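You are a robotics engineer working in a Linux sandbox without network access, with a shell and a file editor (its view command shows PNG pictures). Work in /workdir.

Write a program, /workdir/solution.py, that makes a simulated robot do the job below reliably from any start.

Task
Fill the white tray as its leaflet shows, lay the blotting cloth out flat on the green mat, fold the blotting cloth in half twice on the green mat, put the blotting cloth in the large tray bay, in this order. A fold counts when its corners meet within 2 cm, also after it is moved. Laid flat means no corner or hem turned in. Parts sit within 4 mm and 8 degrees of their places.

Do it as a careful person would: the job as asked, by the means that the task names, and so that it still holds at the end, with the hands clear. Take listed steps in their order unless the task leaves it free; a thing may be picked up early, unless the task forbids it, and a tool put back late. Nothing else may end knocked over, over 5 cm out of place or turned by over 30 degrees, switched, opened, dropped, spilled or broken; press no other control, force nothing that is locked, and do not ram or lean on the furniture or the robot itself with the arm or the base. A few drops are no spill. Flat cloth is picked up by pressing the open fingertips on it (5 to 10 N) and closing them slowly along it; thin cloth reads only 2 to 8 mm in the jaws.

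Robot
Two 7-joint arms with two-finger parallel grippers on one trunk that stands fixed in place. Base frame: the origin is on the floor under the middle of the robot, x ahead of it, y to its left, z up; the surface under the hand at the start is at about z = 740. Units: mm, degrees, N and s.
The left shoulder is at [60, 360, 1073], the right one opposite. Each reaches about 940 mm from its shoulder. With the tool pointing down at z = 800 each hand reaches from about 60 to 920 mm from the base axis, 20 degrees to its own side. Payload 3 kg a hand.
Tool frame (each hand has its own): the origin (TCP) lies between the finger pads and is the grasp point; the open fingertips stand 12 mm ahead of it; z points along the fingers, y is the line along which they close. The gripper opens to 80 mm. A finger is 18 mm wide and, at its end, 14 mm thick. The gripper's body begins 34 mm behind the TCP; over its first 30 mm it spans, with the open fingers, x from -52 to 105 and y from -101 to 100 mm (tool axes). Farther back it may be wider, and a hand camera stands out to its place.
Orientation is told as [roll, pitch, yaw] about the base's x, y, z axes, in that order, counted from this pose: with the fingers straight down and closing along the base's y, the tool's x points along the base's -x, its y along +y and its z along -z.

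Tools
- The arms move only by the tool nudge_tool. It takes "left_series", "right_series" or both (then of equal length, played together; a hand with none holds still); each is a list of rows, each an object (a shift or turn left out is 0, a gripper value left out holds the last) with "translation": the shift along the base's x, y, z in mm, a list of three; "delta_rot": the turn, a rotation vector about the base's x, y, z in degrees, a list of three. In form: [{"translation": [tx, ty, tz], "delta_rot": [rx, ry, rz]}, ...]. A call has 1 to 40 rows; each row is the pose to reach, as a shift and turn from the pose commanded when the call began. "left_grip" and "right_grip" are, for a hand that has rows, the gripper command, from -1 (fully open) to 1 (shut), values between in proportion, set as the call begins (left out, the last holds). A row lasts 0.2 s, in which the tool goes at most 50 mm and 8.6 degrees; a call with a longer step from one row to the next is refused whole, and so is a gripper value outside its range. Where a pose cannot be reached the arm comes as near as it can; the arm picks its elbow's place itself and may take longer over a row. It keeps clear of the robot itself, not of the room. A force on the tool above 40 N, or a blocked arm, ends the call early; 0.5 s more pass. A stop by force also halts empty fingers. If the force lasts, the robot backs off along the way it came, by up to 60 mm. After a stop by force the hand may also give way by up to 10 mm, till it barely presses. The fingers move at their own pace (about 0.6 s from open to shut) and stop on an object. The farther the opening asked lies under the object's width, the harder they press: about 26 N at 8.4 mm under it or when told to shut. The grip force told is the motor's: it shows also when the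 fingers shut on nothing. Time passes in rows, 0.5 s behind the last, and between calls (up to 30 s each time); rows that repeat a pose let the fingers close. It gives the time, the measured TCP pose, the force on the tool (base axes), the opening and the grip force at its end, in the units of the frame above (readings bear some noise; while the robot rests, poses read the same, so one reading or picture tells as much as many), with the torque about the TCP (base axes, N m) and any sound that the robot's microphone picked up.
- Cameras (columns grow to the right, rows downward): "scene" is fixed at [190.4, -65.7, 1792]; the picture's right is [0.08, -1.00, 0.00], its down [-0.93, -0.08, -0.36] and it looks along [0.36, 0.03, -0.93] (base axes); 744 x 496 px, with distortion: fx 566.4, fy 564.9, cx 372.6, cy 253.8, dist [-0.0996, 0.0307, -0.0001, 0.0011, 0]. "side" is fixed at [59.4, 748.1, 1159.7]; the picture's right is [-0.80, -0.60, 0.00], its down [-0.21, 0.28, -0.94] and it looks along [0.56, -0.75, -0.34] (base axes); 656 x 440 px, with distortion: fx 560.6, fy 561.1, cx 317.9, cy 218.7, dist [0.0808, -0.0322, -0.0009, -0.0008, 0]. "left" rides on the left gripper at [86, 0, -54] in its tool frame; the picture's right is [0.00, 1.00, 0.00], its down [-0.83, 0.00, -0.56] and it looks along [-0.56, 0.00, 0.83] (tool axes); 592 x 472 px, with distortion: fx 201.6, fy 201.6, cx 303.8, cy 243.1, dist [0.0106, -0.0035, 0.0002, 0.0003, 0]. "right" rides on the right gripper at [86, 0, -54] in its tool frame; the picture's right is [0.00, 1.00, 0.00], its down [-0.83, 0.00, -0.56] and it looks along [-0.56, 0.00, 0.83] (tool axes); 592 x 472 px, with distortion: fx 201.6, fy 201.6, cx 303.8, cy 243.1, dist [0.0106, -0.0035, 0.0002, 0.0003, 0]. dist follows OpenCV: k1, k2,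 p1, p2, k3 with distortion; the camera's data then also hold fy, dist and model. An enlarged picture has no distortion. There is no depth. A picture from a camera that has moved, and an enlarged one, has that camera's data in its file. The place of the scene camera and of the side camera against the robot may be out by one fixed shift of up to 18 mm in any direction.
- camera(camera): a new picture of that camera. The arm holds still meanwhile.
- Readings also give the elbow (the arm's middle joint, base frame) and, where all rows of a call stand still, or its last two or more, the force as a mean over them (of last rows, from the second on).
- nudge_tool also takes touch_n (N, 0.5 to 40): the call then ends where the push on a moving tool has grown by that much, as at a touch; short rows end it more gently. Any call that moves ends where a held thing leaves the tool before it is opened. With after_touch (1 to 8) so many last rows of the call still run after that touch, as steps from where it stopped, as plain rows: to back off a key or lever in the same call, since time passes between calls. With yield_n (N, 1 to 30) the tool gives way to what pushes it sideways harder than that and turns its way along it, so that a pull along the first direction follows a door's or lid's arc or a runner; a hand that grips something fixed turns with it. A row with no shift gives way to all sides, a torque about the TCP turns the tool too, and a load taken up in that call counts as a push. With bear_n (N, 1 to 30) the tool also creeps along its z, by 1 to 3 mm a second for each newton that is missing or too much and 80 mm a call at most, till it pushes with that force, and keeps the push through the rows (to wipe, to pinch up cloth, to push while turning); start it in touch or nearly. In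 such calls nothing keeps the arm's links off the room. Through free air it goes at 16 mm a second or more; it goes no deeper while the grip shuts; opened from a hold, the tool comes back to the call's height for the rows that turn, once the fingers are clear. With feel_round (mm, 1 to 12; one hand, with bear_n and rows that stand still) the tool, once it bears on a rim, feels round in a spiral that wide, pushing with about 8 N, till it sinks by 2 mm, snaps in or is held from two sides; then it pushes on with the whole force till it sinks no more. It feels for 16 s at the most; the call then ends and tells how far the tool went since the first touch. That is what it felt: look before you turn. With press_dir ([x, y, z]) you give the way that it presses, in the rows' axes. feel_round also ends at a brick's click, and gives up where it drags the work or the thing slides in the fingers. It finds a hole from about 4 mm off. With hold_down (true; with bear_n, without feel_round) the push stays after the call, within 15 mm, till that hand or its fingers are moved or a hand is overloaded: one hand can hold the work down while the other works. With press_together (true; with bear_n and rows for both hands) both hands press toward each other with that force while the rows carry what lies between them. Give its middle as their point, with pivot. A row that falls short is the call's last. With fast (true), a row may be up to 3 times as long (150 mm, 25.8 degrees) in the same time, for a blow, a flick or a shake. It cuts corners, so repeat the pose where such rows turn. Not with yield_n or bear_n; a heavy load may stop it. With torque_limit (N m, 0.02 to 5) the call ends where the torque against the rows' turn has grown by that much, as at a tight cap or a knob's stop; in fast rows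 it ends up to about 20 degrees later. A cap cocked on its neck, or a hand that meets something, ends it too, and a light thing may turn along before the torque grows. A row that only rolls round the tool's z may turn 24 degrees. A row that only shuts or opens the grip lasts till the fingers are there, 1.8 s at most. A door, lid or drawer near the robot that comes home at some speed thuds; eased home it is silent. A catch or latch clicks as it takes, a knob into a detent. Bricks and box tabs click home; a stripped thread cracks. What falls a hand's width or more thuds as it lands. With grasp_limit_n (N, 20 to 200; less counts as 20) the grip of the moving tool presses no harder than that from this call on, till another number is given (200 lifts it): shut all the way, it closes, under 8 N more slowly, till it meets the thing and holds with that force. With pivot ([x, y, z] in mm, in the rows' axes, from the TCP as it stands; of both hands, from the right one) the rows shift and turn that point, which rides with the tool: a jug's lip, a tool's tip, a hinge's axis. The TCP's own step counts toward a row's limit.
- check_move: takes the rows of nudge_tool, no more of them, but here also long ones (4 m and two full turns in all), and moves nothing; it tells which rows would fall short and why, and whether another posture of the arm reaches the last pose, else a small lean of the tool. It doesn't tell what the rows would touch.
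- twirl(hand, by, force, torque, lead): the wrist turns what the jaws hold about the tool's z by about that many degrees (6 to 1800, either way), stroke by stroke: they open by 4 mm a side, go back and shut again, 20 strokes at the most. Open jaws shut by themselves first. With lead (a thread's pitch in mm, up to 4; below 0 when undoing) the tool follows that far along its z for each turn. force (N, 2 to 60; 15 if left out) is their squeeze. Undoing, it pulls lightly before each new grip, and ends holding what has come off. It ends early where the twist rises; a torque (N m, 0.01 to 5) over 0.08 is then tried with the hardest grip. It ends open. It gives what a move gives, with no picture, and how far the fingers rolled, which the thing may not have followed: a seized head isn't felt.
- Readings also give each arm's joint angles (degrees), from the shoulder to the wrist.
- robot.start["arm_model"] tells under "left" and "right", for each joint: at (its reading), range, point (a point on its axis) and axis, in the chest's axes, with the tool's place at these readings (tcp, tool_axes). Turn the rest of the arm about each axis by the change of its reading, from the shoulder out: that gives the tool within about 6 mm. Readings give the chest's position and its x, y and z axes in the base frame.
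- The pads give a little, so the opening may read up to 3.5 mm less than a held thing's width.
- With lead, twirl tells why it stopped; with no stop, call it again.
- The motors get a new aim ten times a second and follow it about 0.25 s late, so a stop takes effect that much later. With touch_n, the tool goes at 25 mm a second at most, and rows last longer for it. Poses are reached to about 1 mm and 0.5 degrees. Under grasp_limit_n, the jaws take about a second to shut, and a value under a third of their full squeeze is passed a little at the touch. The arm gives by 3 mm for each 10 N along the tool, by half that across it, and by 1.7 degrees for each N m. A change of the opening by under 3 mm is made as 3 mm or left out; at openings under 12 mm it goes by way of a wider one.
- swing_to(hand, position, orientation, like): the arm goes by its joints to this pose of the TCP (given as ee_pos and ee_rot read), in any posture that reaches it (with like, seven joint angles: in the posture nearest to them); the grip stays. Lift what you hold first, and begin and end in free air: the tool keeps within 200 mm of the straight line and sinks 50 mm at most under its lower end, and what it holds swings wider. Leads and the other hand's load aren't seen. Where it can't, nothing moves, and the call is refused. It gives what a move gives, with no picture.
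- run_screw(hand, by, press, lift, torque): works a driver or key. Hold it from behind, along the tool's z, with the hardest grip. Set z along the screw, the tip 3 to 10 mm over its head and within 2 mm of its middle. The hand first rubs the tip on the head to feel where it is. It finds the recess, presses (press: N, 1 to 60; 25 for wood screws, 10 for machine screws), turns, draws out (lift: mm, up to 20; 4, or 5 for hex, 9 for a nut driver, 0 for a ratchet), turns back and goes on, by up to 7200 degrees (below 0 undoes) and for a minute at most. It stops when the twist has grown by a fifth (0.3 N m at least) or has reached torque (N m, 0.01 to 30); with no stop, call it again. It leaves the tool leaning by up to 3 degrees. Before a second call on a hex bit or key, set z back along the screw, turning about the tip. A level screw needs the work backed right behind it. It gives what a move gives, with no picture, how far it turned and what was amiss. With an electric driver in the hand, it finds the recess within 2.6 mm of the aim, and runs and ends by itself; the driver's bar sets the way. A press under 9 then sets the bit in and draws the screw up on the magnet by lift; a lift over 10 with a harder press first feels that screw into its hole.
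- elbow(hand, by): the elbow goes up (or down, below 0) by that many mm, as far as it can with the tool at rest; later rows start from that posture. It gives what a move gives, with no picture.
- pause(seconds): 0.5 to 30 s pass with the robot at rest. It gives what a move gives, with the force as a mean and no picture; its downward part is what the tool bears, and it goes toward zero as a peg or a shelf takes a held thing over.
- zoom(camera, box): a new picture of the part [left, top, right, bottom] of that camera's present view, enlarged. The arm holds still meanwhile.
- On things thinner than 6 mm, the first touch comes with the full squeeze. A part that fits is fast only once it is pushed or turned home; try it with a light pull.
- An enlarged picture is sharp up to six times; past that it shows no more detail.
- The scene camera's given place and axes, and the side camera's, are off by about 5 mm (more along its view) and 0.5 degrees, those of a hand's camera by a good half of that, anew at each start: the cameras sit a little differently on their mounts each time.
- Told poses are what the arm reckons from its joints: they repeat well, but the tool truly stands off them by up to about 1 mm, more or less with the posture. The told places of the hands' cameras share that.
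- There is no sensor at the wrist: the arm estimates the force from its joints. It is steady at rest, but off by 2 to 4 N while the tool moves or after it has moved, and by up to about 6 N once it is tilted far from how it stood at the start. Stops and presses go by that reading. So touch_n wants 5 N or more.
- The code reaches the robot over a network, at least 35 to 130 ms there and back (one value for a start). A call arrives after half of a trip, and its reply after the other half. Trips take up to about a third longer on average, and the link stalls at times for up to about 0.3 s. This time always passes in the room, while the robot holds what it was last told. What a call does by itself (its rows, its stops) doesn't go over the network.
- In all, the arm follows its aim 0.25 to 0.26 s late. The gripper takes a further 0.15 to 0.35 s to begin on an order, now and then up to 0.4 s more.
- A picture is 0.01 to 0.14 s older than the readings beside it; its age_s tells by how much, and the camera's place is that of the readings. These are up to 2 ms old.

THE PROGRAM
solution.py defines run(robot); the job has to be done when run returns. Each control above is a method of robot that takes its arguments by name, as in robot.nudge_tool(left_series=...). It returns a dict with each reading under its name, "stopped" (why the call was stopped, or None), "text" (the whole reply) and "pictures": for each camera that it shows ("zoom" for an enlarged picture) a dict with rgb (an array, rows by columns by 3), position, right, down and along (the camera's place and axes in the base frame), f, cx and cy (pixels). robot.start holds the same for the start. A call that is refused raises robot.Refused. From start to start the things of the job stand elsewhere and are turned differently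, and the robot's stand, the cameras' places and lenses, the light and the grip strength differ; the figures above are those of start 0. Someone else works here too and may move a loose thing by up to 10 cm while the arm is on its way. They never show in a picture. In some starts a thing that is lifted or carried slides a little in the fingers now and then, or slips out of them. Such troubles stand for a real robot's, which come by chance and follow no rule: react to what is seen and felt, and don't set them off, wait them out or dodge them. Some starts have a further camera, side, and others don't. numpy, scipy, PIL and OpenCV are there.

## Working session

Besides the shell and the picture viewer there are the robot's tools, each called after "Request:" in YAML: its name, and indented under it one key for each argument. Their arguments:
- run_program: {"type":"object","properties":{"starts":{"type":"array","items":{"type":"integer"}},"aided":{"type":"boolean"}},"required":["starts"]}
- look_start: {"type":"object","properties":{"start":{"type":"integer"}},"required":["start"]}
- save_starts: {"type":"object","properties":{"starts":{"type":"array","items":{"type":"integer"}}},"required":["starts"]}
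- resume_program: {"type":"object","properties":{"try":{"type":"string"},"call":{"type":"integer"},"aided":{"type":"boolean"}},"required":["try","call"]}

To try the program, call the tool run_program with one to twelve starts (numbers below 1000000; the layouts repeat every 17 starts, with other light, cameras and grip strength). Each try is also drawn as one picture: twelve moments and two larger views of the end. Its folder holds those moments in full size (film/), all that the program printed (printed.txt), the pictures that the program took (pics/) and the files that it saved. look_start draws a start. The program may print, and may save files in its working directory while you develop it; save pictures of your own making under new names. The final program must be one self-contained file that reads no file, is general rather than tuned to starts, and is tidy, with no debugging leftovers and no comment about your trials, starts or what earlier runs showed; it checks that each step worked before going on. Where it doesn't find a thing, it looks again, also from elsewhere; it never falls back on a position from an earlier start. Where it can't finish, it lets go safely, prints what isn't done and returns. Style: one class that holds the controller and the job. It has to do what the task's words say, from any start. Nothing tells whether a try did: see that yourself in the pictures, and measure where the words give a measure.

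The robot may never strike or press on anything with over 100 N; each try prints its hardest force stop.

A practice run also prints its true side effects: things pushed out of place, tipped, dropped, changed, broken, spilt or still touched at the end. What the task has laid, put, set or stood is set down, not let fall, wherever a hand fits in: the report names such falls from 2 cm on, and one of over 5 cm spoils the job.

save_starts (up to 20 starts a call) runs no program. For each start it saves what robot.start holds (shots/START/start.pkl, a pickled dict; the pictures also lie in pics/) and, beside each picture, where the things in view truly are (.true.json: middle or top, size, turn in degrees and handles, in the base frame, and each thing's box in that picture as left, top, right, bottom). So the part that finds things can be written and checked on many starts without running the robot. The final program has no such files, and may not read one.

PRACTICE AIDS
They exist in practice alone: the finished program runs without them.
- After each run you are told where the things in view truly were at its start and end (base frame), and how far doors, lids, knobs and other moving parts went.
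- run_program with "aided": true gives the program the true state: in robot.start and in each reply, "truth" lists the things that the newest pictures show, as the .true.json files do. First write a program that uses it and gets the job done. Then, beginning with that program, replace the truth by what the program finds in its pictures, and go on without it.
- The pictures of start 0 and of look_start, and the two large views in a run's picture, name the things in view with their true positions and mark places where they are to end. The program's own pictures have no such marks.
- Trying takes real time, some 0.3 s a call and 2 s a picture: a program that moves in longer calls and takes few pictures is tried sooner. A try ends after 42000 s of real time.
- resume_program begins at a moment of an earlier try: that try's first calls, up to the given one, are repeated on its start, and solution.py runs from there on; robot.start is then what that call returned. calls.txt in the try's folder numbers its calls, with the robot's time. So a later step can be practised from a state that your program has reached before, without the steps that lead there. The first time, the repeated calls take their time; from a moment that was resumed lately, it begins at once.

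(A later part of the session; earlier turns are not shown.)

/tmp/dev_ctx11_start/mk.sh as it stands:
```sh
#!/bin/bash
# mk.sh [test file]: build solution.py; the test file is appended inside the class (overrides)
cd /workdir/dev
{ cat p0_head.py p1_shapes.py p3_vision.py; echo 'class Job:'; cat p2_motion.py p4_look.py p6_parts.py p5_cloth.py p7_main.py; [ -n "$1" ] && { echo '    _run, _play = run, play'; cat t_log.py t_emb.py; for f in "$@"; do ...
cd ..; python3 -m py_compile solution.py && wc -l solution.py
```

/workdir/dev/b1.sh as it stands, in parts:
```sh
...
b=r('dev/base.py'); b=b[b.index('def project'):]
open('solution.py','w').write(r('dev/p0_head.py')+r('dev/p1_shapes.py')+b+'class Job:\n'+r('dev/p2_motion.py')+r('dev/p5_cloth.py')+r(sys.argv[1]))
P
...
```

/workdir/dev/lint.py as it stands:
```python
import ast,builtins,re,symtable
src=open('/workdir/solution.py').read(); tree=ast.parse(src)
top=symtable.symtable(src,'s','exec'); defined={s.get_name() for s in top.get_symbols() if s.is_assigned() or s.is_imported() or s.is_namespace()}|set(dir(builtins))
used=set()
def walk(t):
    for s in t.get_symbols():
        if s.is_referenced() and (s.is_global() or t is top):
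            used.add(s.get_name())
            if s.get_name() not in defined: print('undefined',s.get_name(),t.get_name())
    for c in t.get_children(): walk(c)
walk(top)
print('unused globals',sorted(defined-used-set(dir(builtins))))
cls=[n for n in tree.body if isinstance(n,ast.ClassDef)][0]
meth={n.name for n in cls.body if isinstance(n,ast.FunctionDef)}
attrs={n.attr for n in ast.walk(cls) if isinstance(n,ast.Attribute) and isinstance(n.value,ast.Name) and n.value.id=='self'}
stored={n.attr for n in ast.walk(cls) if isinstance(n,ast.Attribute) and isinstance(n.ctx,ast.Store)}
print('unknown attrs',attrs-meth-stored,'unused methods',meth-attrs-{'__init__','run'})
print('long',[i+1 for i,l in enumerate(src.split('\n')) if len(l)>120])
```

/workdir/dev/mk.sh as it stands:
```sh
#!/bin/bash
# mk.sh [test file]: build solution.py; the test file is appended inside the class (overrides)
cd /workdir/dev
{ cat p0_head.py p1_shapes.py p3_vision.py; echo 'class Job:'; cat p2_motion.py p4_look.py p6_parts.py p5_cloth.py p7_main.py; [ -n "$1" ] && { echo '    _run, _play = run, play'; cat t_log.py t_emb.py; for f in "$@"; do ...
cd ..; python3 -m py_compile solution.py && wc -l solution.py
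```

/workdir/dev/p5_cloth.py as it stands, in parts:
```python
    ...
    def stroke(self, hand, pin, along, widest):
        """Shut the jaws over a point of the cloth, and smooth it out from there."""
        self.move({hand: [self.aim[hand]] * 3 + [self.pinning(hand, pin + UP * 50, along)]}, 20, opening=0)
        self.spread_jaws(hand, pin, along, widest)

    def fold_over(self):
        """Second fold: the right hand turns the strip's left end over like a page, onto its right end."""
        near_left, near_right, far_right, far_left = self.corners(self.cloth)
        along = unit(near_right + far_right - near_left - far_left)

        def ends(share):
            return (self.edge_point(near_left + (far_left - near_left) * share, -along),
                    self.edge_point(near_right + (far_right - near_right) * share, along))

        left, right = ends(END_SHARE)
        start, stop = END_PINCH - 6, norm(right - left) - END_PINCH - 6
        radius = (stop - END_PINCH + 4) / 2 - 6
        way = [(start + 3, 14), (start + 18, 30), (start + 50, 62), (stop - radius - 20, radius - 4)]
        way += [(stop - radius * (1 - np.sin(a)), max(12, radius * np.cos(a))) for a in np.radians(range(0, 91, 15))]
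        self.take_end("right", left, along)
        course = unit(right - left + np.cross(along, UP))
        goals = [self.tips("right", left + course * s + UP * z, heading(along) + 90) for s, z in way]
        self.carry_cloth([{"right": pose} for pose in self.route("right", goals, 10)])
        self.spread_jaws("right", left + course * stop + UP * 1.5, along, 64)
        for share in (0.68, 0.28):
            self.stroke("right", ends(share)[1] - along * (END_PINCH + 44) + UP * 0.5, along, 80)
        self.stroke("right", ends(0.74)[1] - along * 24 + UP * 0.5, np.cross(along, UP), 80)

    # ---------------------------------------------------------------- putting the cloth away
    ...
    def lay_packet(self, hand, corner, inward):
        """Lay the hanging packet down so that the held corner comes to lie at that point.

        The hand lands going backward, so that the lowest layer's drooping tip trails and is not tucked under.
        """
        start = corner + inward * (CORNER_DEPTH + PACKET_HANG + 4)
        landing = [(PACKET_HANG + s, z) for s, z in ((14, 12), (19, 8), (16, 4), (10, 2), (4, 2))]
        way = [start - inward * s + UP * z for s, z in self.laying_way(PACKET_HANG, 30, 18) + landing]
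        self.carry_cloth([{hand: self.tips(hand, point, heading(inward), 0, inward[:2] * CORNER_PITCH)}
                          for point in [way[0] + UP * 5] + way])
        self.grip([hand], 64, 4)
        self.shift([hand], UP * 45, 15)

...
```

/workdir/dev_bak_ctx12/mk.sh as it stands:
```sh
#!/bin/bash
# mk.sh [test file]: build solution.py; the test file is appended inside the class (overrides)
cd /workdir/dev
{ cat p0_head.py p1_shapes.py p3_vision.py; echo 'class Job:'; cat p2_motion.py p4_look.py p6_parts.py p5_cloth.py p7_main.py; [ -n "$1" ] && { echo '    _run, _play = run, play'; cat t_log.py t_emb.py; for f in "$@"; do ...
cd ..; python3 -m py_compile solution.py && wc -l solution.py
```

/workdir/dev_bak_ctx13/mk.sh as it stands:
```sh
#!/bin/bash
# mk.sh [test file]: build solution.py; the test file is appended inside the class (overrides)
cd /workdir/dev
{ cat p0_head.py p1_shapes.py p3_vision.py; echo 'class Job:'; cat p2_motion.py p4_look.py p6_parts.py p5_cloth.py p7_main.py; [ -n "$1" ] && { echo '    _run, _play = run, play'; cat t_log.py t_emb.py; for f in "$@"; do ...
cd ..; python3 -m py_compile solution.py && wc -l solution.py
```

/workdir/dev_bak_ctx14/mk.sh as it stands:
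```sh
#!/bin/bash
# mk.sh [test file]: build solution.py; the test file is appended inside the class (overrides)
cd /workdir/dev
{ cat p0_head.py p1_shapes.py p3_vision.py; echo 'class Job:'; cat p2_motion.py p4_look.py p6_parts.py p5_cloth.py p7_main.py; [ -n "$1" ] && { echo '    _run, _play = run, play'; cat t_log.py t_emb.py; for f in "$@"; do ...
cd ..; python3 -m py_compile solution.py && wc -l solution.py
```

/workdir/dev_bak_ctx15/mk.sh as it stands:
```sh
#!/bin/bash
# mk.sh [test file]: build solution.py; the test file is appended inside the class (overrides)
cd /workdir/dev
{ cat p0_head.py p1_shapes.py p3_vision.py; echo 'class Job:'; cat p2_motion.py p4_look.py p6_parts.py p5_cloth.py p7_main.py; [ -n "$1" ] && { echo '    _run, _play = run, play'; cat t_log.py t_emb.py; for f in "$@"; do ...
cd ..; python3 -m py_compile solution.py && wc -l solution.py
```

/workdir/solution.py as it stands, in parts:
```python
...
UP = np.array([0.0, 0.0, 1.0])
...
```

Request:
run_program:
  starts: [0,1,2,3,4,5,7,9,12,13,14,15]
  aided: true

```text
start 0: the program ran to its end; ended at 327 s after 169 calls; force stops 0; side effects: none; picture: runs/080_start0/film.png
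truly, at the start (base frame, mm): build-up tray middle [523.0, 42.0, 752.0], turned 110.0 degrees; welled mixing plate middle [729.0, 245.0, 747.0], turned 1.0 degrees; rinsing cup middle [709.0, 353.0, 765.0], turned -118.0 degrees; build-up brush middle [740.0, 14.0, 763.0], turned -89.0 degrees; blotting cloth middle [522.0, 296.0, 742.0], its own corners [[376.0, 333.0, 741.0], [398.0, 206.0, 741.0], [655.0, 198.0, 741.0], [606.0, 227.0, 752.0]], 59% lying open; green mat top [555.0, -255.0, 740.0], turned -90.0 degrees; large tray bay top [472.0, 24.0, 744.0], turned 110.0 degrees; premolar section middle [800.0, -103.0, 762.0], turned -90.0 degrees; premolar die middle [800.0, -144.0, 760.0], turned -90.0 degrees; wooden brush rest middle [739.0, 27.0, 752.0], turned -89.0 degrees; incisor section middle [801.0, -186.0, 763.0], turned -90.0 degrees; molar die middle [800.0, -228.0, 760.0], turned -90.0 degrees; double molar section middle [845.0, -102.0, 762.0], turned -90.0 degrees; canine die middle [845.0, -144.0, 760.0], turned -90.0 degrees; single molar section middle [845.0, -186.0, 762.0], turned -90.0 degrees
truly, at the end (base frame, mm): build-up tray middle [522.0, 31.0, 752.0], turned 110.0 degrees; welled mixing plate middle [729.0, 245.0, 747.0], turned 1.0 degrees; rinsing cup middle [709.0, 353.0, 765.0], turned -118.0 degrees; build-up brush middle [740.0, 14.0, 763.0], turned -89.0 degrees; blotting cloth middle [473.0, 15.0, 747.0], its own corners [[435.0, -74.0, 745.0], [435.0, -71.0, 745.0], [438.0, -65.0, 751.0], [438.0, -68.0, 747.0]], 27% lying open; green mat top [555.0, -255.0, 740.0], turned -90.0 degrees; large tray bay top [471.0, 12.0, 744.0], turned 110.0 degrees
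S 1 0.99 1.008 [99,93,90,88] z 747.0
S 3 GAP 7 [[1,4,1],[2,5,2],[4,5,3]] [138,137,137,141] 753.0
S 4 GAP 11 [[0,-3,0],[3,3,2],[3,6,6]] [140,139,136,140] 759.0

start 1: the program ran to its end; ended at 358 s after 170 calls; force stops 0; side effects: none; picture: runs/080_start1/film.png
truly, at the start (base frame, mm): build-up tray middle [572.0, -49.0, 752.0], turned -157.0 degrees; welled mixing plate middle [748.0, 207.0, 747.0], turned -87.0 degrees; rinsing cup middle [746.0, 304.0, 765.0], turned 85.0 degrees; build-up brush middle [816.0, 158.0, 744.0], turned 83.0 degrees; blotting cloth middle [567.0, 256.0, 742.0], its own corners [[418.0, 282.0, 741.0], [450.0, 156.0, 741.0], [707.0, 168.0, 741.0], [656.0, 193.0, 752.0]], 60% lying open; green mat top [605.0, -305.0, 740.0], turned -90.0 degrees; large tray bay top [593.0, -99.0, 744.0], turned -157.0 degrees; premolar section middle [850.0, -153.0, 762.0], turned -90.0 degrees; premolar die middle [850.0, -194.0, 760.0], turned -90.0 degrees; incisor section middle [851.0, -236.0, 763.0], turned -90.0 degrees; molar die middle [850.0, -278.0, 760.0], turned -90.0 degrees; double molar section middle [895.0, -152.0, 762.0], turned -90.0 degrees; canine die middle [895.0, -194.0, 760.0], turned -90.0 degrees; single molar section middle [895.0, -236.0, 762.0], turned -90.0 degrees; wooden brush rest middle [781.0, 74.0, 752.0], turned -101.0 degrees; die rack middle [895.0, -215.0, 753.0], turned -90.0 degrees
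truly, at the end (base frame, mm): build-up tray middle [585.0, -17.0, 752.0], turned -172.0 degrees; welled mixing plate middle [748.0, 207.0, 747.0], turned -87.0 degrees; rinsing cup middle [746.0, 304.0, 765.0], turned 85.0 degrees; build-up brush middle [816.0, 158.0, 744.0], turned 83.0 degrees; blotting cloth middle [589.0, -66.0, 747.0], its own corners [[544.0, -151.0, 749.0], [542.0, -145.0, 745.0], [542.0, -141.0, 754.0], [542.0, -145.0, 750.0]], 27% lying open; green mat top [605.0, -305.0, 740.0], turned -90.0 degrees; large tray bay top [593.0, -71.0, 744.0], turned -172.0 degrees
S 1 0.98 1.0 [106,93,90,88] z 749.0
S 3 GAP 6 [[2,3,1],[-2,5,2],[1,5,4]] [135,133,136,140] 754.0
S 4 GAP 11 [[2,-6,4],[0,0,5],[0,4,9]] [143,135,136,139] 758.0

start 2: the program ran to its end; ended at 371 s after 182 calls; force stops 0; side effects: none; picture: runs/080_start2/film.png
truly, at the start (base frame, mm): build-up tray middle [582.0, -47.0, 752.0], turned 15.0 degrees; welled mixing plate middle [757.0, 234.0, 747.0], turned -91.0 degrees; rinsing cup middle [817.0, 324.0, 765.0], turned -179.0 degrees; build-up brush middle [823.0, 192.0, 744.0], turned -97.0 degrees; blotting cloth middle [572.0, 246.0, 742.0], its own corners [[426.0, 283.0, 741.0], [448.0, 156.0, 741.0], [705.0, 148.0, 741.0], [656.0, 177.0, 752.0]], 59% lying open; green mat top [605.0, -305.0, 740.0], turned -90.0 degrees; large tray bay top [568.0, 5.0, 744.0], turned 15.0 degrees; incisor section middle [851.0, -236.0, 763.0], turned -90.0 degrees; premolar die middle [850.0, -194.0, 760.0], turned -90.0 degrees; molar die middle [850.0, -278.0, 760.0], turned -90.0 degrees; premolar section middle [850.0, -153.0, 762.0], turned -90.0 degrees; single molar section middle [895.0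, -236.0, 762.0], turned -90.0 degrees; canine die middle [895.0, -194.0, 760.0], turned -90.0 degrees; canine section middle [895.0, -278.0, 763.0], turned -90.0 degrees; double molar section middle [895.0, -152.0, 762.0], turned -90.0 degrees; die rack middle [895.0, -215.0, 753.0], turned -90.0 degrees
truly, at the end (base frame, mm): build-up tray middle [584.0, -30.0, 752.0], turned 0.0 degrees; welled mixing plate middle [757.0, 234.0, 747.0], turned -91.0 degrees; rinsing cup middle [817.0, 324.0, 765.0], turned -179.0 degrees; build-up brush middle [823.0, 192.0, 744.0], turned -97.0 degrees; blotting cloth middle [592.0, 20.0, 747.0], its own corners [[526.0, -50.0, 747.0], [533.0, -47.0, 745.0], [532.0, -46.0, 751.0], [529.0, -45.0, 748.0]], 27% lying open; green mat top [605.0, -305.0, 740.0], turned -90.0 degrees; large tray bay top [583.0, 24.0, 744.0], turned 0.0 degrees
S 1 0.99 1.014 [98,92,88,90] z 749.0
S 3 GAP 9 [[-1,6,0],[-2,6,1],[1,9,2]] [140,134,139,142] 755.0
S 4 GAP 8 [[-7,-3,2],[-4,2,3],[-1,1,6]] [139,138,137,144] 762.0

start 3: the program ran to its end; ended at 357 s after 172 calls; force stops 0; side effects: none; picture: runs/080_start3/film.png
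truly, at the start (base frame, mm): build-up tray middle [418.0, -139.0, 752.0], turned 174.0 degrees; welled mixing plate middle [666.0, 179.0, 747.0], turned 90.0 degrees; rinsing cup middle [685.0, 291.0, 765.0], turned 95.0 degrees; build-up brush middle [669.0, 133.0, 759.0], turned 117.0 degrees; blotting cloth middle [404.0, 193.0, 743.0], its own corners [[260.0, 232.0, 741.0], [279.0, 105.0, 741.0], [535.0, 93.0, 741.0], [487.0, 123.0, 752.0]], 59% lying open; green mat top [455.0, -355.0, 740.0], turned -90.0 degrees; large tray bay top [413.0, -193.0, 744.0], turned 174.0 degrees; wooden brush rest middle [645.0, -23.0, 752.0], turned -90.0 degrees; premolar section middle [700.0, -203.0, 762.0], turned -90.0 degrees; premolar die middle [700.0, -244.0, 760.0], turned -90.0 degrees; incisor section middle [701.0, -286.0, 763.0], turned -90.0 degrees; molar die middle [700.0, -328.0, 760.0], turned -90.0 degrees; double molar section middle [745.0, -202.0, 762.0], turned -90.0 degrees; canine die middle [745.0, -244.0, 760.0], turned -90.0 degrees; single molar section middle [745.0, -286.0, 762.0], turned -90.0 degrees; build-up tray leaflet middle [865.0, 75.0, 873.0], turned -96.0 degrees
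truly, at the end (base frame, mm): build-up tray middle [418.0, -95.0, 752.0], turned 180.0 degrees; welled mixing plate middle [666.0, 179.0, 747.0], turned 90.0 degrees; rinsing cup middle [685.0, 291.0, 765.0], turned 95.0 degrees; build-up brush middle [669.0, 133.0, 759.0], turned 117.0 degrees; blotting cloth middle [411.0, -138.0, 748.0], its own corners [[352.0, -217.0, 750.0], [354.0, -208.0, 745.0], [359.0, -204.0, 756.0], [352.0, -208.0, 753.0]], 27% lying open; green mat top [455.0, -355.0, 740.0], turned -90.0 degrees; large tray bay top [418.0, -149.0, 744.0], turned 180.0 degrees; ball nut middle [535.0, -593.0, 752.0], turned -90.0 degrees; ball nut middle [535.0, -727.0, 752.0], turned -90.0 degrees; joint cover middle [602.0, -593.0, 747.0], turned -90.0 degrees; joint cover middle [602.0, -727.0, 747.0], turned -90.0 degrees
S 1 0.98 1.004 [98,92,90,92] z 746.0
S 3 GAP 12 [[-1,2,1],[0,1,3],[10,0,4]] [137,137,137,141] 756.0
S 4 GAP 16 [[-2,-9,5],[-2,0,8],[5,4,11]] [144,136,136,139] 762.0

start 4: the program ran to its end; ended at 325 s after 157 calls; force stops 0; side effects: none; picture: runs/080_start4/film.png
truly, at the start (base frame, mm): build-up tray middle [592.0, 47.0, 752.0], turned -88.0 degrees; welled mixing plate middle [740.0, 251.0, 747.0], turned -92.0 degrees; rinsing cup middle [810.0, 332.0, 765.0], turned -3.0 degrees; build-up brush middle [838.0, 33.0, 763.0], turned -80.0 degrees; blotting cloth middle [566.0, 302.0, 742.0], its own corners [[417.0, 328.0, 741.0], [449.0, 201.0, 741.0], [706.0, 215.0, 741.0], [655.0, 240.0, 752.0]], 59% lying open; green mat top [605.0, -255.0, 740.0], turned -90.0 degrees; large tray bay top [646.0, 49.0, 744.0], turned -88.0 degrees; incisor section middle [851.0, -186.0, 763.0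], turned -90.0 degrees; molar die middle [850.0, -228.0, 760.0], turned -90.0 degrees; premolar die middle [850.0, -144.0, 760.0], turned -90.0 degrees; premolar section middle [850.0, -103.0, 762.0], turned -90.0 degrees; single molar section middle [895.0, -186.0, 762.0], turned -90.0 degrees; canine section middle [895.0, -228.0, 763.0], turned -90.0 degrees; canine die middle [895.0, -144.0, 760.0], turned -90.0 degrees; die rack middle [895.0, -165.0, 753.0], turned -90.0 degrees; double molar section middle [895.0, -102.0, 762.0], turned -90.0 degrees
truly, at the end (base frame, mm): build-up tray middle [592.0, 47.0, 752.0], turned -88.0 degrees; welled mixing plate middle [740.0, 251.0, 747.0], turned -92.0 degrees; rinsing cup middle [810.0, 332.0, 765.0], turned -3.0 degrees; build-up brush middle [838.0, 33.0, 763.0], turned -80.0 degrees; blotting cloth middle [650.0, 54.0, 747.0], its own corners [[580.0, -13.0, 746.0], [581.0, -10.0, 745.0], [584.0, -3.0, 748.0], [582.0, -6.0, 747.0]], 26% lying open; green mat top [605.0, -255.0, 740.0], turned -90.0 degrees; large tray bay top [646.0, 49.0, 744.0], turned -88.0 degrees
S 1 0.98 1.009 [106,93,92,92] z 748.0
S 3 GAP 7 [[2,5,1],[0,4,2],[1,6,4]] [138,135,139,141] 754.0
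S 4 GAP 11 [[-1,-3,1],[1,4,2],[3,7,3]] [139,137,137,139] 759.0

start 5: the program ran to its end; ended at 332 s after 162 calls; force stops 0; side effects: none; picture: runs/080_start5/film.png
truly, at the start (base frame, mm): build-up tray middle [523.0, -11.0, 752.0], turned 85.0 degrees; welled mixing plate middle [746.0, 240.0, 747.0], turned -90.0 degrees; rinsing cup middle [715.0, 365.0, 765.0], turned -61.0 degrees; build-up brush middle [758.0, 158.0, 753.0], turned -81.0 degrees; blotting cloth middle [522.0, 296.0, 742.0], its own corners [[376.0, 333.0, 741.0], [398.0, 206.0, 741.0], [655.0, 198.0, 741.0], [606.0, 227.0, 752.0]], 59% lying open; green mat top [555.0, -255.0, 740.0], turned -90.0 degrees; large tray bay top [470.0, -6.0, 744.0], turned 85.0 degrees; premolar section middle [800.0, -103.0, 762.0], turned -90.0 degrees; premolar die middle [800.0, -144.0, 760.0], turned -90.0 degrees; build-up tray leaflet middle [894.0, 176.0, 873.0], turned -88.0 degrees; wooden brush rest middle [745.0, 77.0, 752.0], turned -90.0 degrees; incisor section middle [801.0, -186.0, 763.0], turned -90.0 degrees; molar die middle [800.0, -228.0, 760.0], turned -90.0 degrees; double molar section middle [845.0, -102.0, 762.0], turned -90.0 degrees; canine die middle [845.0, -144.0, 760.0], turned -90.0 degrees; single molar section middle [845.0, -186.0, 762.0], turned -90.0 degrees
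truly, at the end (base frame, mm): build-up tray middle [523.0, -11.0, 752.0], turned 85.0 degrees; welled mixing plate middle [746.0, 240.0, 747.0], turned -90.0 degrees; rinsing cup middle [715.0, 365.0, 765.0], turned -61.0 degrees; build-up brush middle [758.0, 158.0, 753.0], turned -81.0 degrees; blotting cloth middle [463.0, -1.0, 747.0], its own corners [[384.0, -59.0, 746.0], [386.0, -55.0, 745.0], [391.0, -51.0, 753.0], [389.0, -55.0, 748.0]], 26% lying open; green mat top [555.0, -255.0, 740.0], turned -90.0 degrees; large tray bay top [470.0, -6.0, 744.0], turned 85.0 degrees
S 1 0.99 1.008 [105,92,92,88] z 748.0
S 3 GAP 6 [[0,4,0],[0,4,1],[3,4,3]] [137,135,137,141] 753.0
S 4 GAP 13 [[-2,-4,1],[3,0,3],[5,4,8]] [139,140,137,139] 759.0

start 7: the program ran to its end; ended at 363 s after 176 calls; force stops 0; side effects: none; picture: runs/080_start7/film.png
truly, at the start (base frame, mm): build-up tray middle [591.0, -134.0, 752.0], turned -156.0 degrees; welled mixing plate middle [820.0, 153.0, 747.0], turned 34.0 degrees; rinsing cup middle [709.0, 309.0, 765.0], turned 28.0 degrees; build-up brush middle [838.0, -40.0, 763.0], turned -116.0 degrees; blotting cloth middle [555.0, 192.0, 743.0], its own corners [[409.0, 230.0, 741.0], [431.0, 101.0, 741.0], [688.0, 95.0, 741.0], [638.0, 123.0, 753.0]], 59% lying open; green mat top [605.0, -355.0, 740.0], turned -90.0 degrees; large tray bay top [614.0, -183.0, 744.0], turned -156.0 degrees; premolar die middle [850.0, -244.0, 760.0], turned -90.0 degrees; premolar section middle [850.0, -203.0, 762.0], turned -90.0 degrees; incisor section middle [851.0, -286.0, 763.0], turned -90.0 degrees; molar die middle [850.0, -328.0, 760.0], turned -90.0 degrees; canine die middle [895.0, -244.0,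 760.0], turned -90.0 degrees; double molar section middle [895.0, -202.0, 762.0], turned -90.0 degrees; single molar section middle [895.0, -286.0, 762.0], turned -90.0 degrees; die rack middle [895.0, -265.0, 753.0], turned -90.0 degrees; canine section middle [895.0, -328.0, 763.0], turned -90.0 degrees
truly, at the end (base frame, mm): build-up tray middle [591.0, -91.0, 752.0], turned -175.0 degrees; welled mixing plate middle [820.0, 153.0, 747.0], turned 34.0 degrees; rinsing cup middle [709.0, 309.0, 765.0], turned 28.0 degrees; build-up brush middle [838.0, -40.0, 763.0], turned -116.0 degrees; blotting cloth middle [599.0, -146.0, 747.0], its own corners [[532.0, -219.0, 749.0], [532.0, -206.0, 745.0], [544.0, -211.0, 752.0], [534.0, -212.0, 750.0]], 27% lying open; green mat top [605.0, -355.0, 740.0], turned -90.0 degrees; large tray bay top [596.0, -145.0, 744.0], turned -175.0 degrees
S 1 0.98 1.017 [98,93,92,88] z 745.0
S 3 GAP 16 [[0,2,1],[0,2,3],[15,-2,4]] [134,133,135,139] 754.0
S 4 GAP 15 [[0,-13,4],[2,-6,5],[12,-5,7]] [146,134,137,136] 759.0

start 9: the program ran to its end; ended at 375 s after 182 calls; force stops 0; side effects: none; picture: runs/080_start9/film.png
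truly, at the start (base frame, mm): build-up tray middle [577.0, -73.0, 752.0], turned -14.0 degrees; welled mixing plate middle [812.0, 237.0, 747.0], turned -107.0 degrees; rinsing cup middle [778.0, 344.0, 765.0], turned -141.0 degrees; build-up brush middle [847.0, 148.0, 744.0], turned 91.0 degrees; blotting cloth middle [562.0, 254.0, 742.0], its own corners [[421.0, 309.0, 741.0], [428.0, 179.0, 741.0], [682.0, 142.0, 741.0], [638.0, 176.0, 752.0]], 59% lying open; green mat top [605.0, -305.0, 740.0], turned -90.0 degrees; large tray bay top [591.0, -20.0, 744.0], turned -14.0 degrees; premolar section middle [850.0, -153.0, 762.0], turned -90.0 degrees; premolar die middle [850.0, -194.0, 760.0], turned -90.0 degrees; incisor section middle [851.0, -236.0, 763.0], turned -90.0 degrees; molar die middle [850.0, -278.0, 760.0], turned -90.0 degrees; wooden brush rest middle [795.0, 27.0, 752.0], turned -90.0 degrees; double molar section middle [895.0, -152.0, 762.0], turned -90.0 degrees; canine die middle [895.0, -194.0, 760.0], turned -90.0 degrees; single molar section middle [895.0, -236.0, 762.0], turned -90.0 degrees; die rack middle [895.0, -215.0, 753.0], turned -90.0 degrees
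truly, at the end (base frame, mm): build-up tray middle [578.0, -33.0, 752.0], turned 1.0 degrees; welled mixing plate middle [812.0, 237.0, 747.0], turned -107.0 degrees; rinsing cup middle [778.0, 344.0, 765.0], turned -141.0 degrees; build-up brush middle [847.0, 148.0, 744.0], turned 91.0 degrees; blotting cloth middle [575.0, 28.0, 748.0], its own corners [[511.0, -41.0, 749.0], [514.0, -40.0, 745.0], [512.0, -29.0, 752.0], [510.0, -33.0, 748.0]], 26% lying open; green mat top [605.0, -305.0, 740.0], turned -90.0 degrees; large tray bay top [577.0, 21.0, 744.0], turned 1.0 degrees
S 1 0.98 1.012 [110,92,90,92] z 750.0
S 3 GAP 14 [[0,7,0],[1,6,1],[2,13,4]] [139,136,137,139] 754.0
S 4 GAP 13 [[-3,-1,4],[-4,7,3],[-2,11,7]] [138,134,138,138] 762.0

start 12: the program ran to its end; ended at 340 s after 169 calls; force stops 0; side effects: none; picture: runs/080_start12/film.png
truly, at the start (base frame, mm): build-up tray middle [508.0, 62.0, 752.0], turned 163.0 degrees; welled mixing plate middle [711.0, 270.0, 747.0], turned 176.0 degrees; rinsing cup middle [763.0, 403.0, 765.0], turned -57.0 degrees; build-up brush middle [771.0, 117.0, 763.0], turned -108.0 degrees; blotting cloth middle [500.0, 361.0, 743.0], its own corners [[359.0, 408.0, 741.0], [371.0, 277.0, 741.0], [625.0, 253.0, 741.0], [578.0, 286.0, 752.0]], 60% lying open; green mat top [555.0, -205.0, 740.0], turned -90.0 degrees; large tray bay top [492.0, 10.0, 744.0], turned 163.0 degrees; incisor section middle [801.0, -136.0, 763.0], turned -90.0 degrees; premolar die middle [800.0, -94.0, 760.0], turned -90.0 degrees; molar die middle [800.0, -178.0, 760.0], turned -90.0 degrees; premolar section middle [800.0, -53.0, 762.0], turned -90.0 degrees; single molar section middle [845.0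, -136.0, 762.0], turned -90.0 degrees; canine die middle [845.0, -94.0, 760.0], turned -90.0 degrees; canine section middle [845.0, -178.0, 763.0], turned -90.0 degrees; double molar section middle [845.0, -52.0, 762.0], turned -90.0 degrees; die rack middle [845.0, -115.0, 753.0], turned -90.0 degrees
truly, at the end (base frame, mm): build-up tray middle [509.0, 81.0, 752.0], turned 173.0 degrees; welled mixing plate middle [711.0, 270.0, 747.0], turned 176.0 degrees; rinsing cup middle [763.0, 403.0, 765.0], turned -57.0 degrees; build-up brush middle [771.0, 117.0, 763.0], turned -108.0 degrees; blotting cloth middle [507.0, 25.0, 747.0], its own corners [[434.0, -37.0, 748.0], [432.0, -33.0, 745.0], [438.0, -26.0, 752.0], [435.0, -31.0, 748.0]], 27% lying open; green mat top [555.0, -205.0, 740.0], turned -90.0 degrees; large tray bay top [502.0, 27.0, 744.0], turned 173.0 degrees
S 1 0.98 1.017 [99,93,90,95] z 747.0
S 3 GAP 8 [[2,5,1],[4,4,1],[6,5,2]] [140,139,139,141] 753.0
S 4 GAP 12 [[2,-4,3],[3,2,3],[6,7,7]] [141,135,136,137] 759.0

start 13: the program ran to its end; ended at 335 s after 171 calls; force stops 0; side effects: none; picture: runs/080_start13/film.png
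truly, at the start (base frame, mm): build-up tray middle [472.0, 48.0, 752.0], turned 28.0 degrees; welled mixing plate middle [705.0, 303.0, 747.0], turned -78.0 degrees; rinsing cup middle [669.0, 415.0, 765.0], turned -75.0 degrees; build-up brush middle [733.0, 176.0, 744.0], turned 84.0 degrees; blotting cloth middle [481.0, 355.0, 742.0], its own corners [[337.0, 399.0, 741.0], [354.0, 270.0, 741.0], [610.0, 251.0, 741.0], [562.0, 282.0, 752.0]], 60% lying open; green mat top [505.0, -205.0, 740.0], turned -90.0 degrees; large tray bay top [447.0, 95.0, 744.0], turned 28.0 degrees; wooden brush rest middle [695.0, 127.0, 752.0], turned -90.0 degrees; build-up tray leaflet middle [870.0, 233.0, 873.0], turned -91.0 degrees
truly, at the end (base frame, mm): build-up tray middle [473.0, 71.0, 752.0], turned 9.0 degrees; welled mixing plate middle [705.0, 303.0, 747.0], turned -78.0 degrees; rinsing cup middle [669.0, 415.0, 765.0], turned -75.0 degrees; build-up brush middle [733.0, 176.0, 744.0], turned 84.0 degrees; blotting cloth middle [459.0, 132.0, 747.0], its own corners [[408.0, 50.0, 748.0], [408.0, 55.0, 745.0], [405.0, 61.0, 751.0], [407.0, 56.0, 749.0]], 27% lying open; green mat top [505.0, -205.0, 740.0], turned -90.0 degrees; large tray bay top [464.0, 125.0, 744.0], turned 9.0 degrees; ball nut middle [585.0, -577.0, 752.0], turned -90.0 degrees
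S 1 0.98 1.008 [96,92,92,90] z 747.0
S 3 GAP 7 [[0,5,1],[-3,5,3],[-1,6,4]] [138,132,138,141] 754.0
S 4 GAP 12 [[0,-5,3],[-1,1,4],[-3,6,6]] [142,136,140,138] 760.0

start 14: the program ran to its end; ended at 324 s after 155 calls; force stops 0; side effects: none; picture: runs/080_start14/film.png
truly, at the start (base frame, mm): build-up tray middle [515.0, -18.0, 752.0], turned -90.0 degrees; welled mixing plate middle [719.0, 164.0, 747.0], turned -109.0 degrees; rinsing cup middle [754.0, 265.0, 765.0], turned 149.0 degrees; build-up brush middle [743.0, -4.0, 763.0], turned -84.0 degrees; blotting cloth middle [537.0, 209.0, 743.0], its own corners [[391.0, 241.0, 741.0], [417.0, 114.0, 741.0], [672.0, 116.0, 741.0], [624.0, 144.0, 752.0]], 60% lying open; green mat top [555.0, -355.0, 740.0], turned -90.0 degrees; large tray bay top [569.0, -18.0, 744.0], turned -90.0 degrees; premolar die middle [800.0, -244.0, 760.0], turned -90.0 degrees; incisor section middle [801.0, -286.0, 763.0], turned -90.0 degrees; premolar section middle [800.0, -203.0, 762.0], turned -90.0 degrees; molar die middle [800.0, -328.0, 760.0], turned -90.0 degrees; single molar section middle [845.0, -286.0, 762.0], turned -90.0 degrees; canine die middle [845.0, -244.0, 760.0], turned -90.0 degrees; double molar section middle [845.0, -202.0, 762.0], turned -90.0 degrees; canine section middle [845.0, -328.0, 763.0], turned -90.0 degrees; die rack middle [845.0, -265.0, 753.0], turned -90.0 degrees
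truly, at the end (base frame, mm): build-up tray middle [515.0, -18.0, 752.0], turned -90.0 degrees; welled mixing plate middle [719.0, 164.0, 747.0], turned -109.0 degrees; rinsing cup middle [754.0, 265.0, 765.0], turned 149.0 degrees; build-up brush middle [743.0, -4.0, 763.0], turned -84.0 degrees; blotting cloth middle [568.0, -12.0, 747.0], its own corners [[505.0, -87.0, 746.0], [508.0, -85.0, 745.0], [508.0, -76.0, 751.0], [506.0, -80.0, 747.0]], 26% lying open; green mat top [555.0, -355.0, 740.0], turned -90.0 degrees; large tray bay top [569.0, -18.0, 744.0], turned -90.0 degrees
S 1 0.98 1.01 [99,92,92,88] z 746.0
S 3 GAP 13 [[2,6,1],[-1,7,2],[-1,12,6]] [137,135,136,141] 755.0
S 4 GAP 12 [[-3,-2,1],[-2,5,2],[0,9,6]] [140,138,137,139] 758.0

start 15: the program ran to its end; ended at 329 s after 163 calls; force stops 0; side effects: none; picture: runs/080_start15/film.png
truly, at the start (base frame, mm): build-up tray middle [574.0, -115.0, 752.0], turned 2.0 degrees; welled mixing plate middle [762.0, 104.0, 753.0], turned 171.0 degrees; rinsing cup middle [727.0, 219.0, 765.0], turned -79.0 degrees; build-up brush middle [784.0, 53.0, 745.0], turned 76.0 degrees; blotting cloth middle [504.0, 161.0, 743.0], its own corners [[359.0, 203.0, 741.0], [377.0, 74.0, 741.0], [633.0, 59.0, 741.0], [585.0, 90.0, 753.0]], 60% lying open; green mat top [555.0, -405.0, 740.0], turned -90.0 degrees; large tray bay top [572.0, -61.0, 744.0], turned 2.0 degrees; premolar die middle [800.0, -294.0, 760.0], turned -90.0 degrees; incisor section middle [801.0, -336.0, 763.0], turned -90.0 degrees; premolar section middle [800.0, -252.0, 762.0], turned -90.0 degrees; molar die middle [800.0, -378.0, 760.0], turned -90.0 degrees; single molar section middle [845.0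, -336.0, 762.0], turned -90.0 degrees; canine die middle [845.0, -294.0, 760.0], turned -90.0 degrees; double molar section middle [845.0, -252.0, 762.0], turned -90.0 degrees; canine section middle [845.0, -378.0, 763.0], turned -90.0 degrees; wooden brush rest middle [739.0, -85.0, 752.0], turned -95.0 degrees
truly, at the end (base frame, mm): build-up tray middle [574.0, -115.0, 752.0], turned 2.0 degrees; welled mixing plate middle [762.0, 104.0, 753.0], turned 171.0 degrees; rinsing cup middle [727.0, 219.0, 765.0], turned -79.0 degrees; build-up brush middle [784.0, 53.0, 745.0], turned 76.0 degrees; blotting cloth middle [576.0, -60.0, 747.0], its own corners [[522.0, -143.0, 746.0], [529.0, -140.0, 745.0], [524.0, -131.0, 752.0], [525.0, -134.0, 747.0]], 27% lying open; green mat top [555.0, -405.0, 740.0], turned -90.0 degrees; large tray bay top [572.0, -61.0, 744.0], turned 2.0 degrees
S 1 0.98 1.013 [98,92,92,88] z 746.0
S 3 GAP 7 [[-1,4,0],[-1,6,1],[4,6,2]] [138,136,138,140] 753.0
S 4 GAP 14 [[-7,-3,1],[-4,6,2],[-5,9,7]] [139,140,136,140] 761.0
```

```bash
cd /workdir; bash dev/mk.sh; for s in 0 1 2 3 4 5 7 9 12 13 14 15; do echo $s; cut -d' ' -f1-3,6 runs/080_start$s/sub.txt | grep -v '^end' | tr '\n' ' '; echo; done
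```

```text
1610 solution.py
0
m0 6 [[0,0,0],[1,5,1],[2,5,2],[4,4,3]] -0.8 m1 7 [[0,0,0],[1,4,1],[2,5,2],[4,5,3]] -1.4 up 24 [[19,2,-2],[24,2,0],[23,-2,13],[21,12,20]] -0.9 low 25 [[20,2,-3],[24,1,0],[23,-3,13],[21,11,20]] 0.5 rel 23 [[25,5,1],[30,4,7],[25,5,13],[22,-1,23]] -1.3 off 16 [[15,3,1],[18,4,2],[12,3,5],[5,3,11]] 0.3 
1
m0 6 [[0,0,0],[2,3,1],[-2,5,2],[1,5,4]] 0.4 m1 6 [[0,0,0],[2,3,1],[-2,5,2],[1,5,4]] 1.2 up 29 [[15,0,-2],[21,-4,9],[19,-5,7],[24,-2,26]] -0.7 low 30 [[14,0,-3],[22,-4,9],[19,-5,7],[25,-2,25]] 0.9 rel 25 [[20,6,1],[27,1,10],[22,0,11],[23,-1,25]] 0.5 off 17 [[13,2,1],[17,6,6],[12,1,7],[5,-1,16]] 0.3 
2
m0 9 [[0,0,0],[-1,6,0],[-2,6,1],[2,8,3]] -0.8 m1 9 [[0,0,0],[-1,6,0],[-2,6,1],[1,9,2]] -1.1 up 18 [[18,0,7],[25,-3,8],[23,2,11],[22,13,17]] 0.6 low 19 [[18,0,6],[26,-3,8],[23,2,11],[22,13,18]] 0.4 rel 20 [[16,8,6],[28,8,12],[24,5,16],[26,0,22]] 0.9 off 14 [[2,17,11],[14,8,14],[9,6,14],[6,9,18]] -0.2 
3
m0 12 [[0,0,0],[-1,2,1],[0,1,3],[10,0,4]] -2.4 m1 12 [[0,0,0],[-1,2,1],[0,1,3],[10,0,4]] -1.2 up 29 [[18,5,-4],[26,-3,3],[18,-4,11],[9,-1,24]] -2.0 low 28 [[18,5,-3],[26,-2,3],[18,-5,11],[9,-1,23]] -0.1 rel 25 [[20,-3,1],[29,9,6],[18,-3,19],[12,11,20]] 0.6 off 20 [[11,-2,1],[17,4,7],[10,-5,12],[-2,-1,13]] -0.5 
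4
m0 7 [[0,0,0],[2,5,1],[0,4,1],[2,5,5]] 0.4 m1 7 [[0,0,0],[2,5,1],[0,4,2],[1,6,4]] 0.4 up 18 [[11,0,-2],[18,1,1],[14,0,8],[18,1,15]] 1.6 low 17 [[11,1,-2],[19,1,0],[14,1,7],[17,1,14]] -0.4 rel 13 [[18,-7,1],[23,-5,3],[17,-6,8],[17,-8,14]] -0.2 off 12 [[11,-6,1],[14,-4,2],[7,-8,3],[2,-8,5]] 0.4 
5
m0 6 [[0,0,0],[0,4,0],[0,3,1],[3,3,4]] -1.6 m1 6 [[0,0,0],[0,4,0],[0,4,1],[3,4,3]] -1.2 up 25 [[20,1,-1],[25,6,3],[23,7,14],[25,-8,22]] -1.2 low 25 [[20,1,-1],[25,6,3],[23,7,15],[25,-7,22]] -0.8 rel 21 [[27,-12,3],[34,-13,6],[29,-7,13],[28,-6,23]] -1.9 off 17 [[19,-15,1],[23,-14,2],[16,-14,4],[10,-16,13]] -2.4 
7
m0 13 [[0,0,0],[1,2,1],[1,1,2],[12,0,5]] -1.9 m1 16 [[0,0,0],[0,2,1],[0,2,3],[15,-2,4]] -0.8 up 17 [[13,0,1],[26,4,6],[23,-4,13],[17,-1,17]] -2.6 low 17 [[13,0,1],[26,4,6],[24,-4,13],[17,-2,17]] 0.0 rel 17 [[20,-2,6],[29,2,11],[25,-1,20],[18,4,22]] -0.8 off 17 [[11,-9,1],[19,0,3],[14,-3,9],[4,4,10]] -2.1 
9
m0 13 [[0,0,0],[-2,7,0],[1,5,1],[2,12,4]] -1.5 m1 14 [[0,0,0],[0,7,0],[1,6,1],[2,13,4]] -0.1 up 21 [[17,0,6],[25,-4,13],[23,3,14],[19,13,23]] -0.1 low 21 [[17,0,6],[26,-4,14],[23,3,14],[19,12,23]] 0.0 rel 25 [[19,6,4],[29,4,14],[24,1,15],[21,-4,26]] -0.3 off 16 [[11,-3,1],[14,-3,7],[9,-9,5],[3,-12,11]] 0.9 
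12
m0 8 [[0,0,0],[2,5,1],[4,3,1],[7,4,2]] -1.3 m1 8 [[0,0,0],[2,5,1],[4,4,1],[6,5,2]] -1.9 up 25 [[17,0,-3],[25,-2,9],[21,5,11],[22,11,20]] 1.1 low 25 [[18,0,-3],[25,-1,10],[22,6,12],[22,10,20]] -0.9 rel 22 [[26,5,2],[31,9,13],[25,4,13],[22,0,23]] 0.1 off 16 [[16,3,1],[17,7,7],[12,4,6],[5,1,12]] -2.3 
13
m0 7 [[0,0,0],[0,6,1],[-2,5,3],[1,6,4]] 1.0 m1 7 [[0,0,0],[0,5,1],[-3,5,3],[-1,6,4]] -0.3 up 28 [[18,-1,-5],[26,0,6],[19,-6,1],[23,-5,21]] -0.5 low 27 [[18,-1,-6],[25,-1,6],[19,-7,1],[23,-4,21]] 1.9 rel 17 [[23,-4,1],[30,0,8],[25,0,10],[23,-3,18]] 0.9 off 14 [[14,-2,1],[18,0,5],[14,-3,6],[9,-8,11]] -0.3 
14
m0 13 [[0,0,0],[2,6,1],[-1,6,2],[-1,11,6]] -0.3 m1 13 [[0,0,0],[2,6,1],[-1,7,2],[-1,12,6]] 0.3 up 28 [[17,-3,-4],[24,-6,2],[22,-3,11],[24,-2,23]] -1.2 low 29 [[16,-3,-5],[24,-7,2],[22,-3,10],[24,-2,23]] -0.3 rel 24 [[20,3,2],[30,3,12],[25,-1,14],[20,-3,25]] 0.4 off 15 [[13,5,1],[17,4,2],[11,0,3],[5,-1,10]] -0.6 
15
m0 7 [[0,0,0],[-1,4,0],[-1,5,1],[4,5,2]] -1.5 m1 7 [[0,0,0],[-1,4,0],[-1,6,1],[4,6,2]] -2.8 up 28 [[16,-1,-1],[25,3,6],[19,-6,9],[21,-10,24]] -1.7 low 27 [[16,-2,-2],[25,3,5],[19,-6,10],[21,-10,24]] -1.3 rel 26 [[20,16,1],[31,10,10],[24,13,13],[22,7,25]] -2.9 off 17 [[11,21,1],[19,19,4],[9,14,5],[5,12,12]] -1.8 
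```

```bash
cd /workdir; python3 - <<'E'
p='dev/p5_cloth.py'; s=open(p).read()
s=s.replace('''        self.stroke("right", ends(0.74)[1] - along * 24 + UP * 0.5, np.cross(along, UP), 80)
''','')
s=s.replace("The hand lands going backward, so that the lowest layer's drooping tip trails and is not tucked under.","The hand lands low and going a little backward, so that the cloth is slack when it is let go.")
open(p,'w').write(s)
E
bash dev/mk.sh; python3 dev/lint.py; python3 dev/mock.py | head -2; cp solution.py sol_081.py
```

```text
1609 solution.py
unused globals ['run']
unknown attrs set() unused methods set()
long []
_start0 -24.0 {'right': 52, 'left': 9, 'put': {'right': 47, 'left': 223}} 425 2 False False [True, True, True]
_start1 -24.0 {'right': 75, 'left': 9, 'put': {'right': 6, 'left': 256}} 52 2 False False [True, True, True]
```

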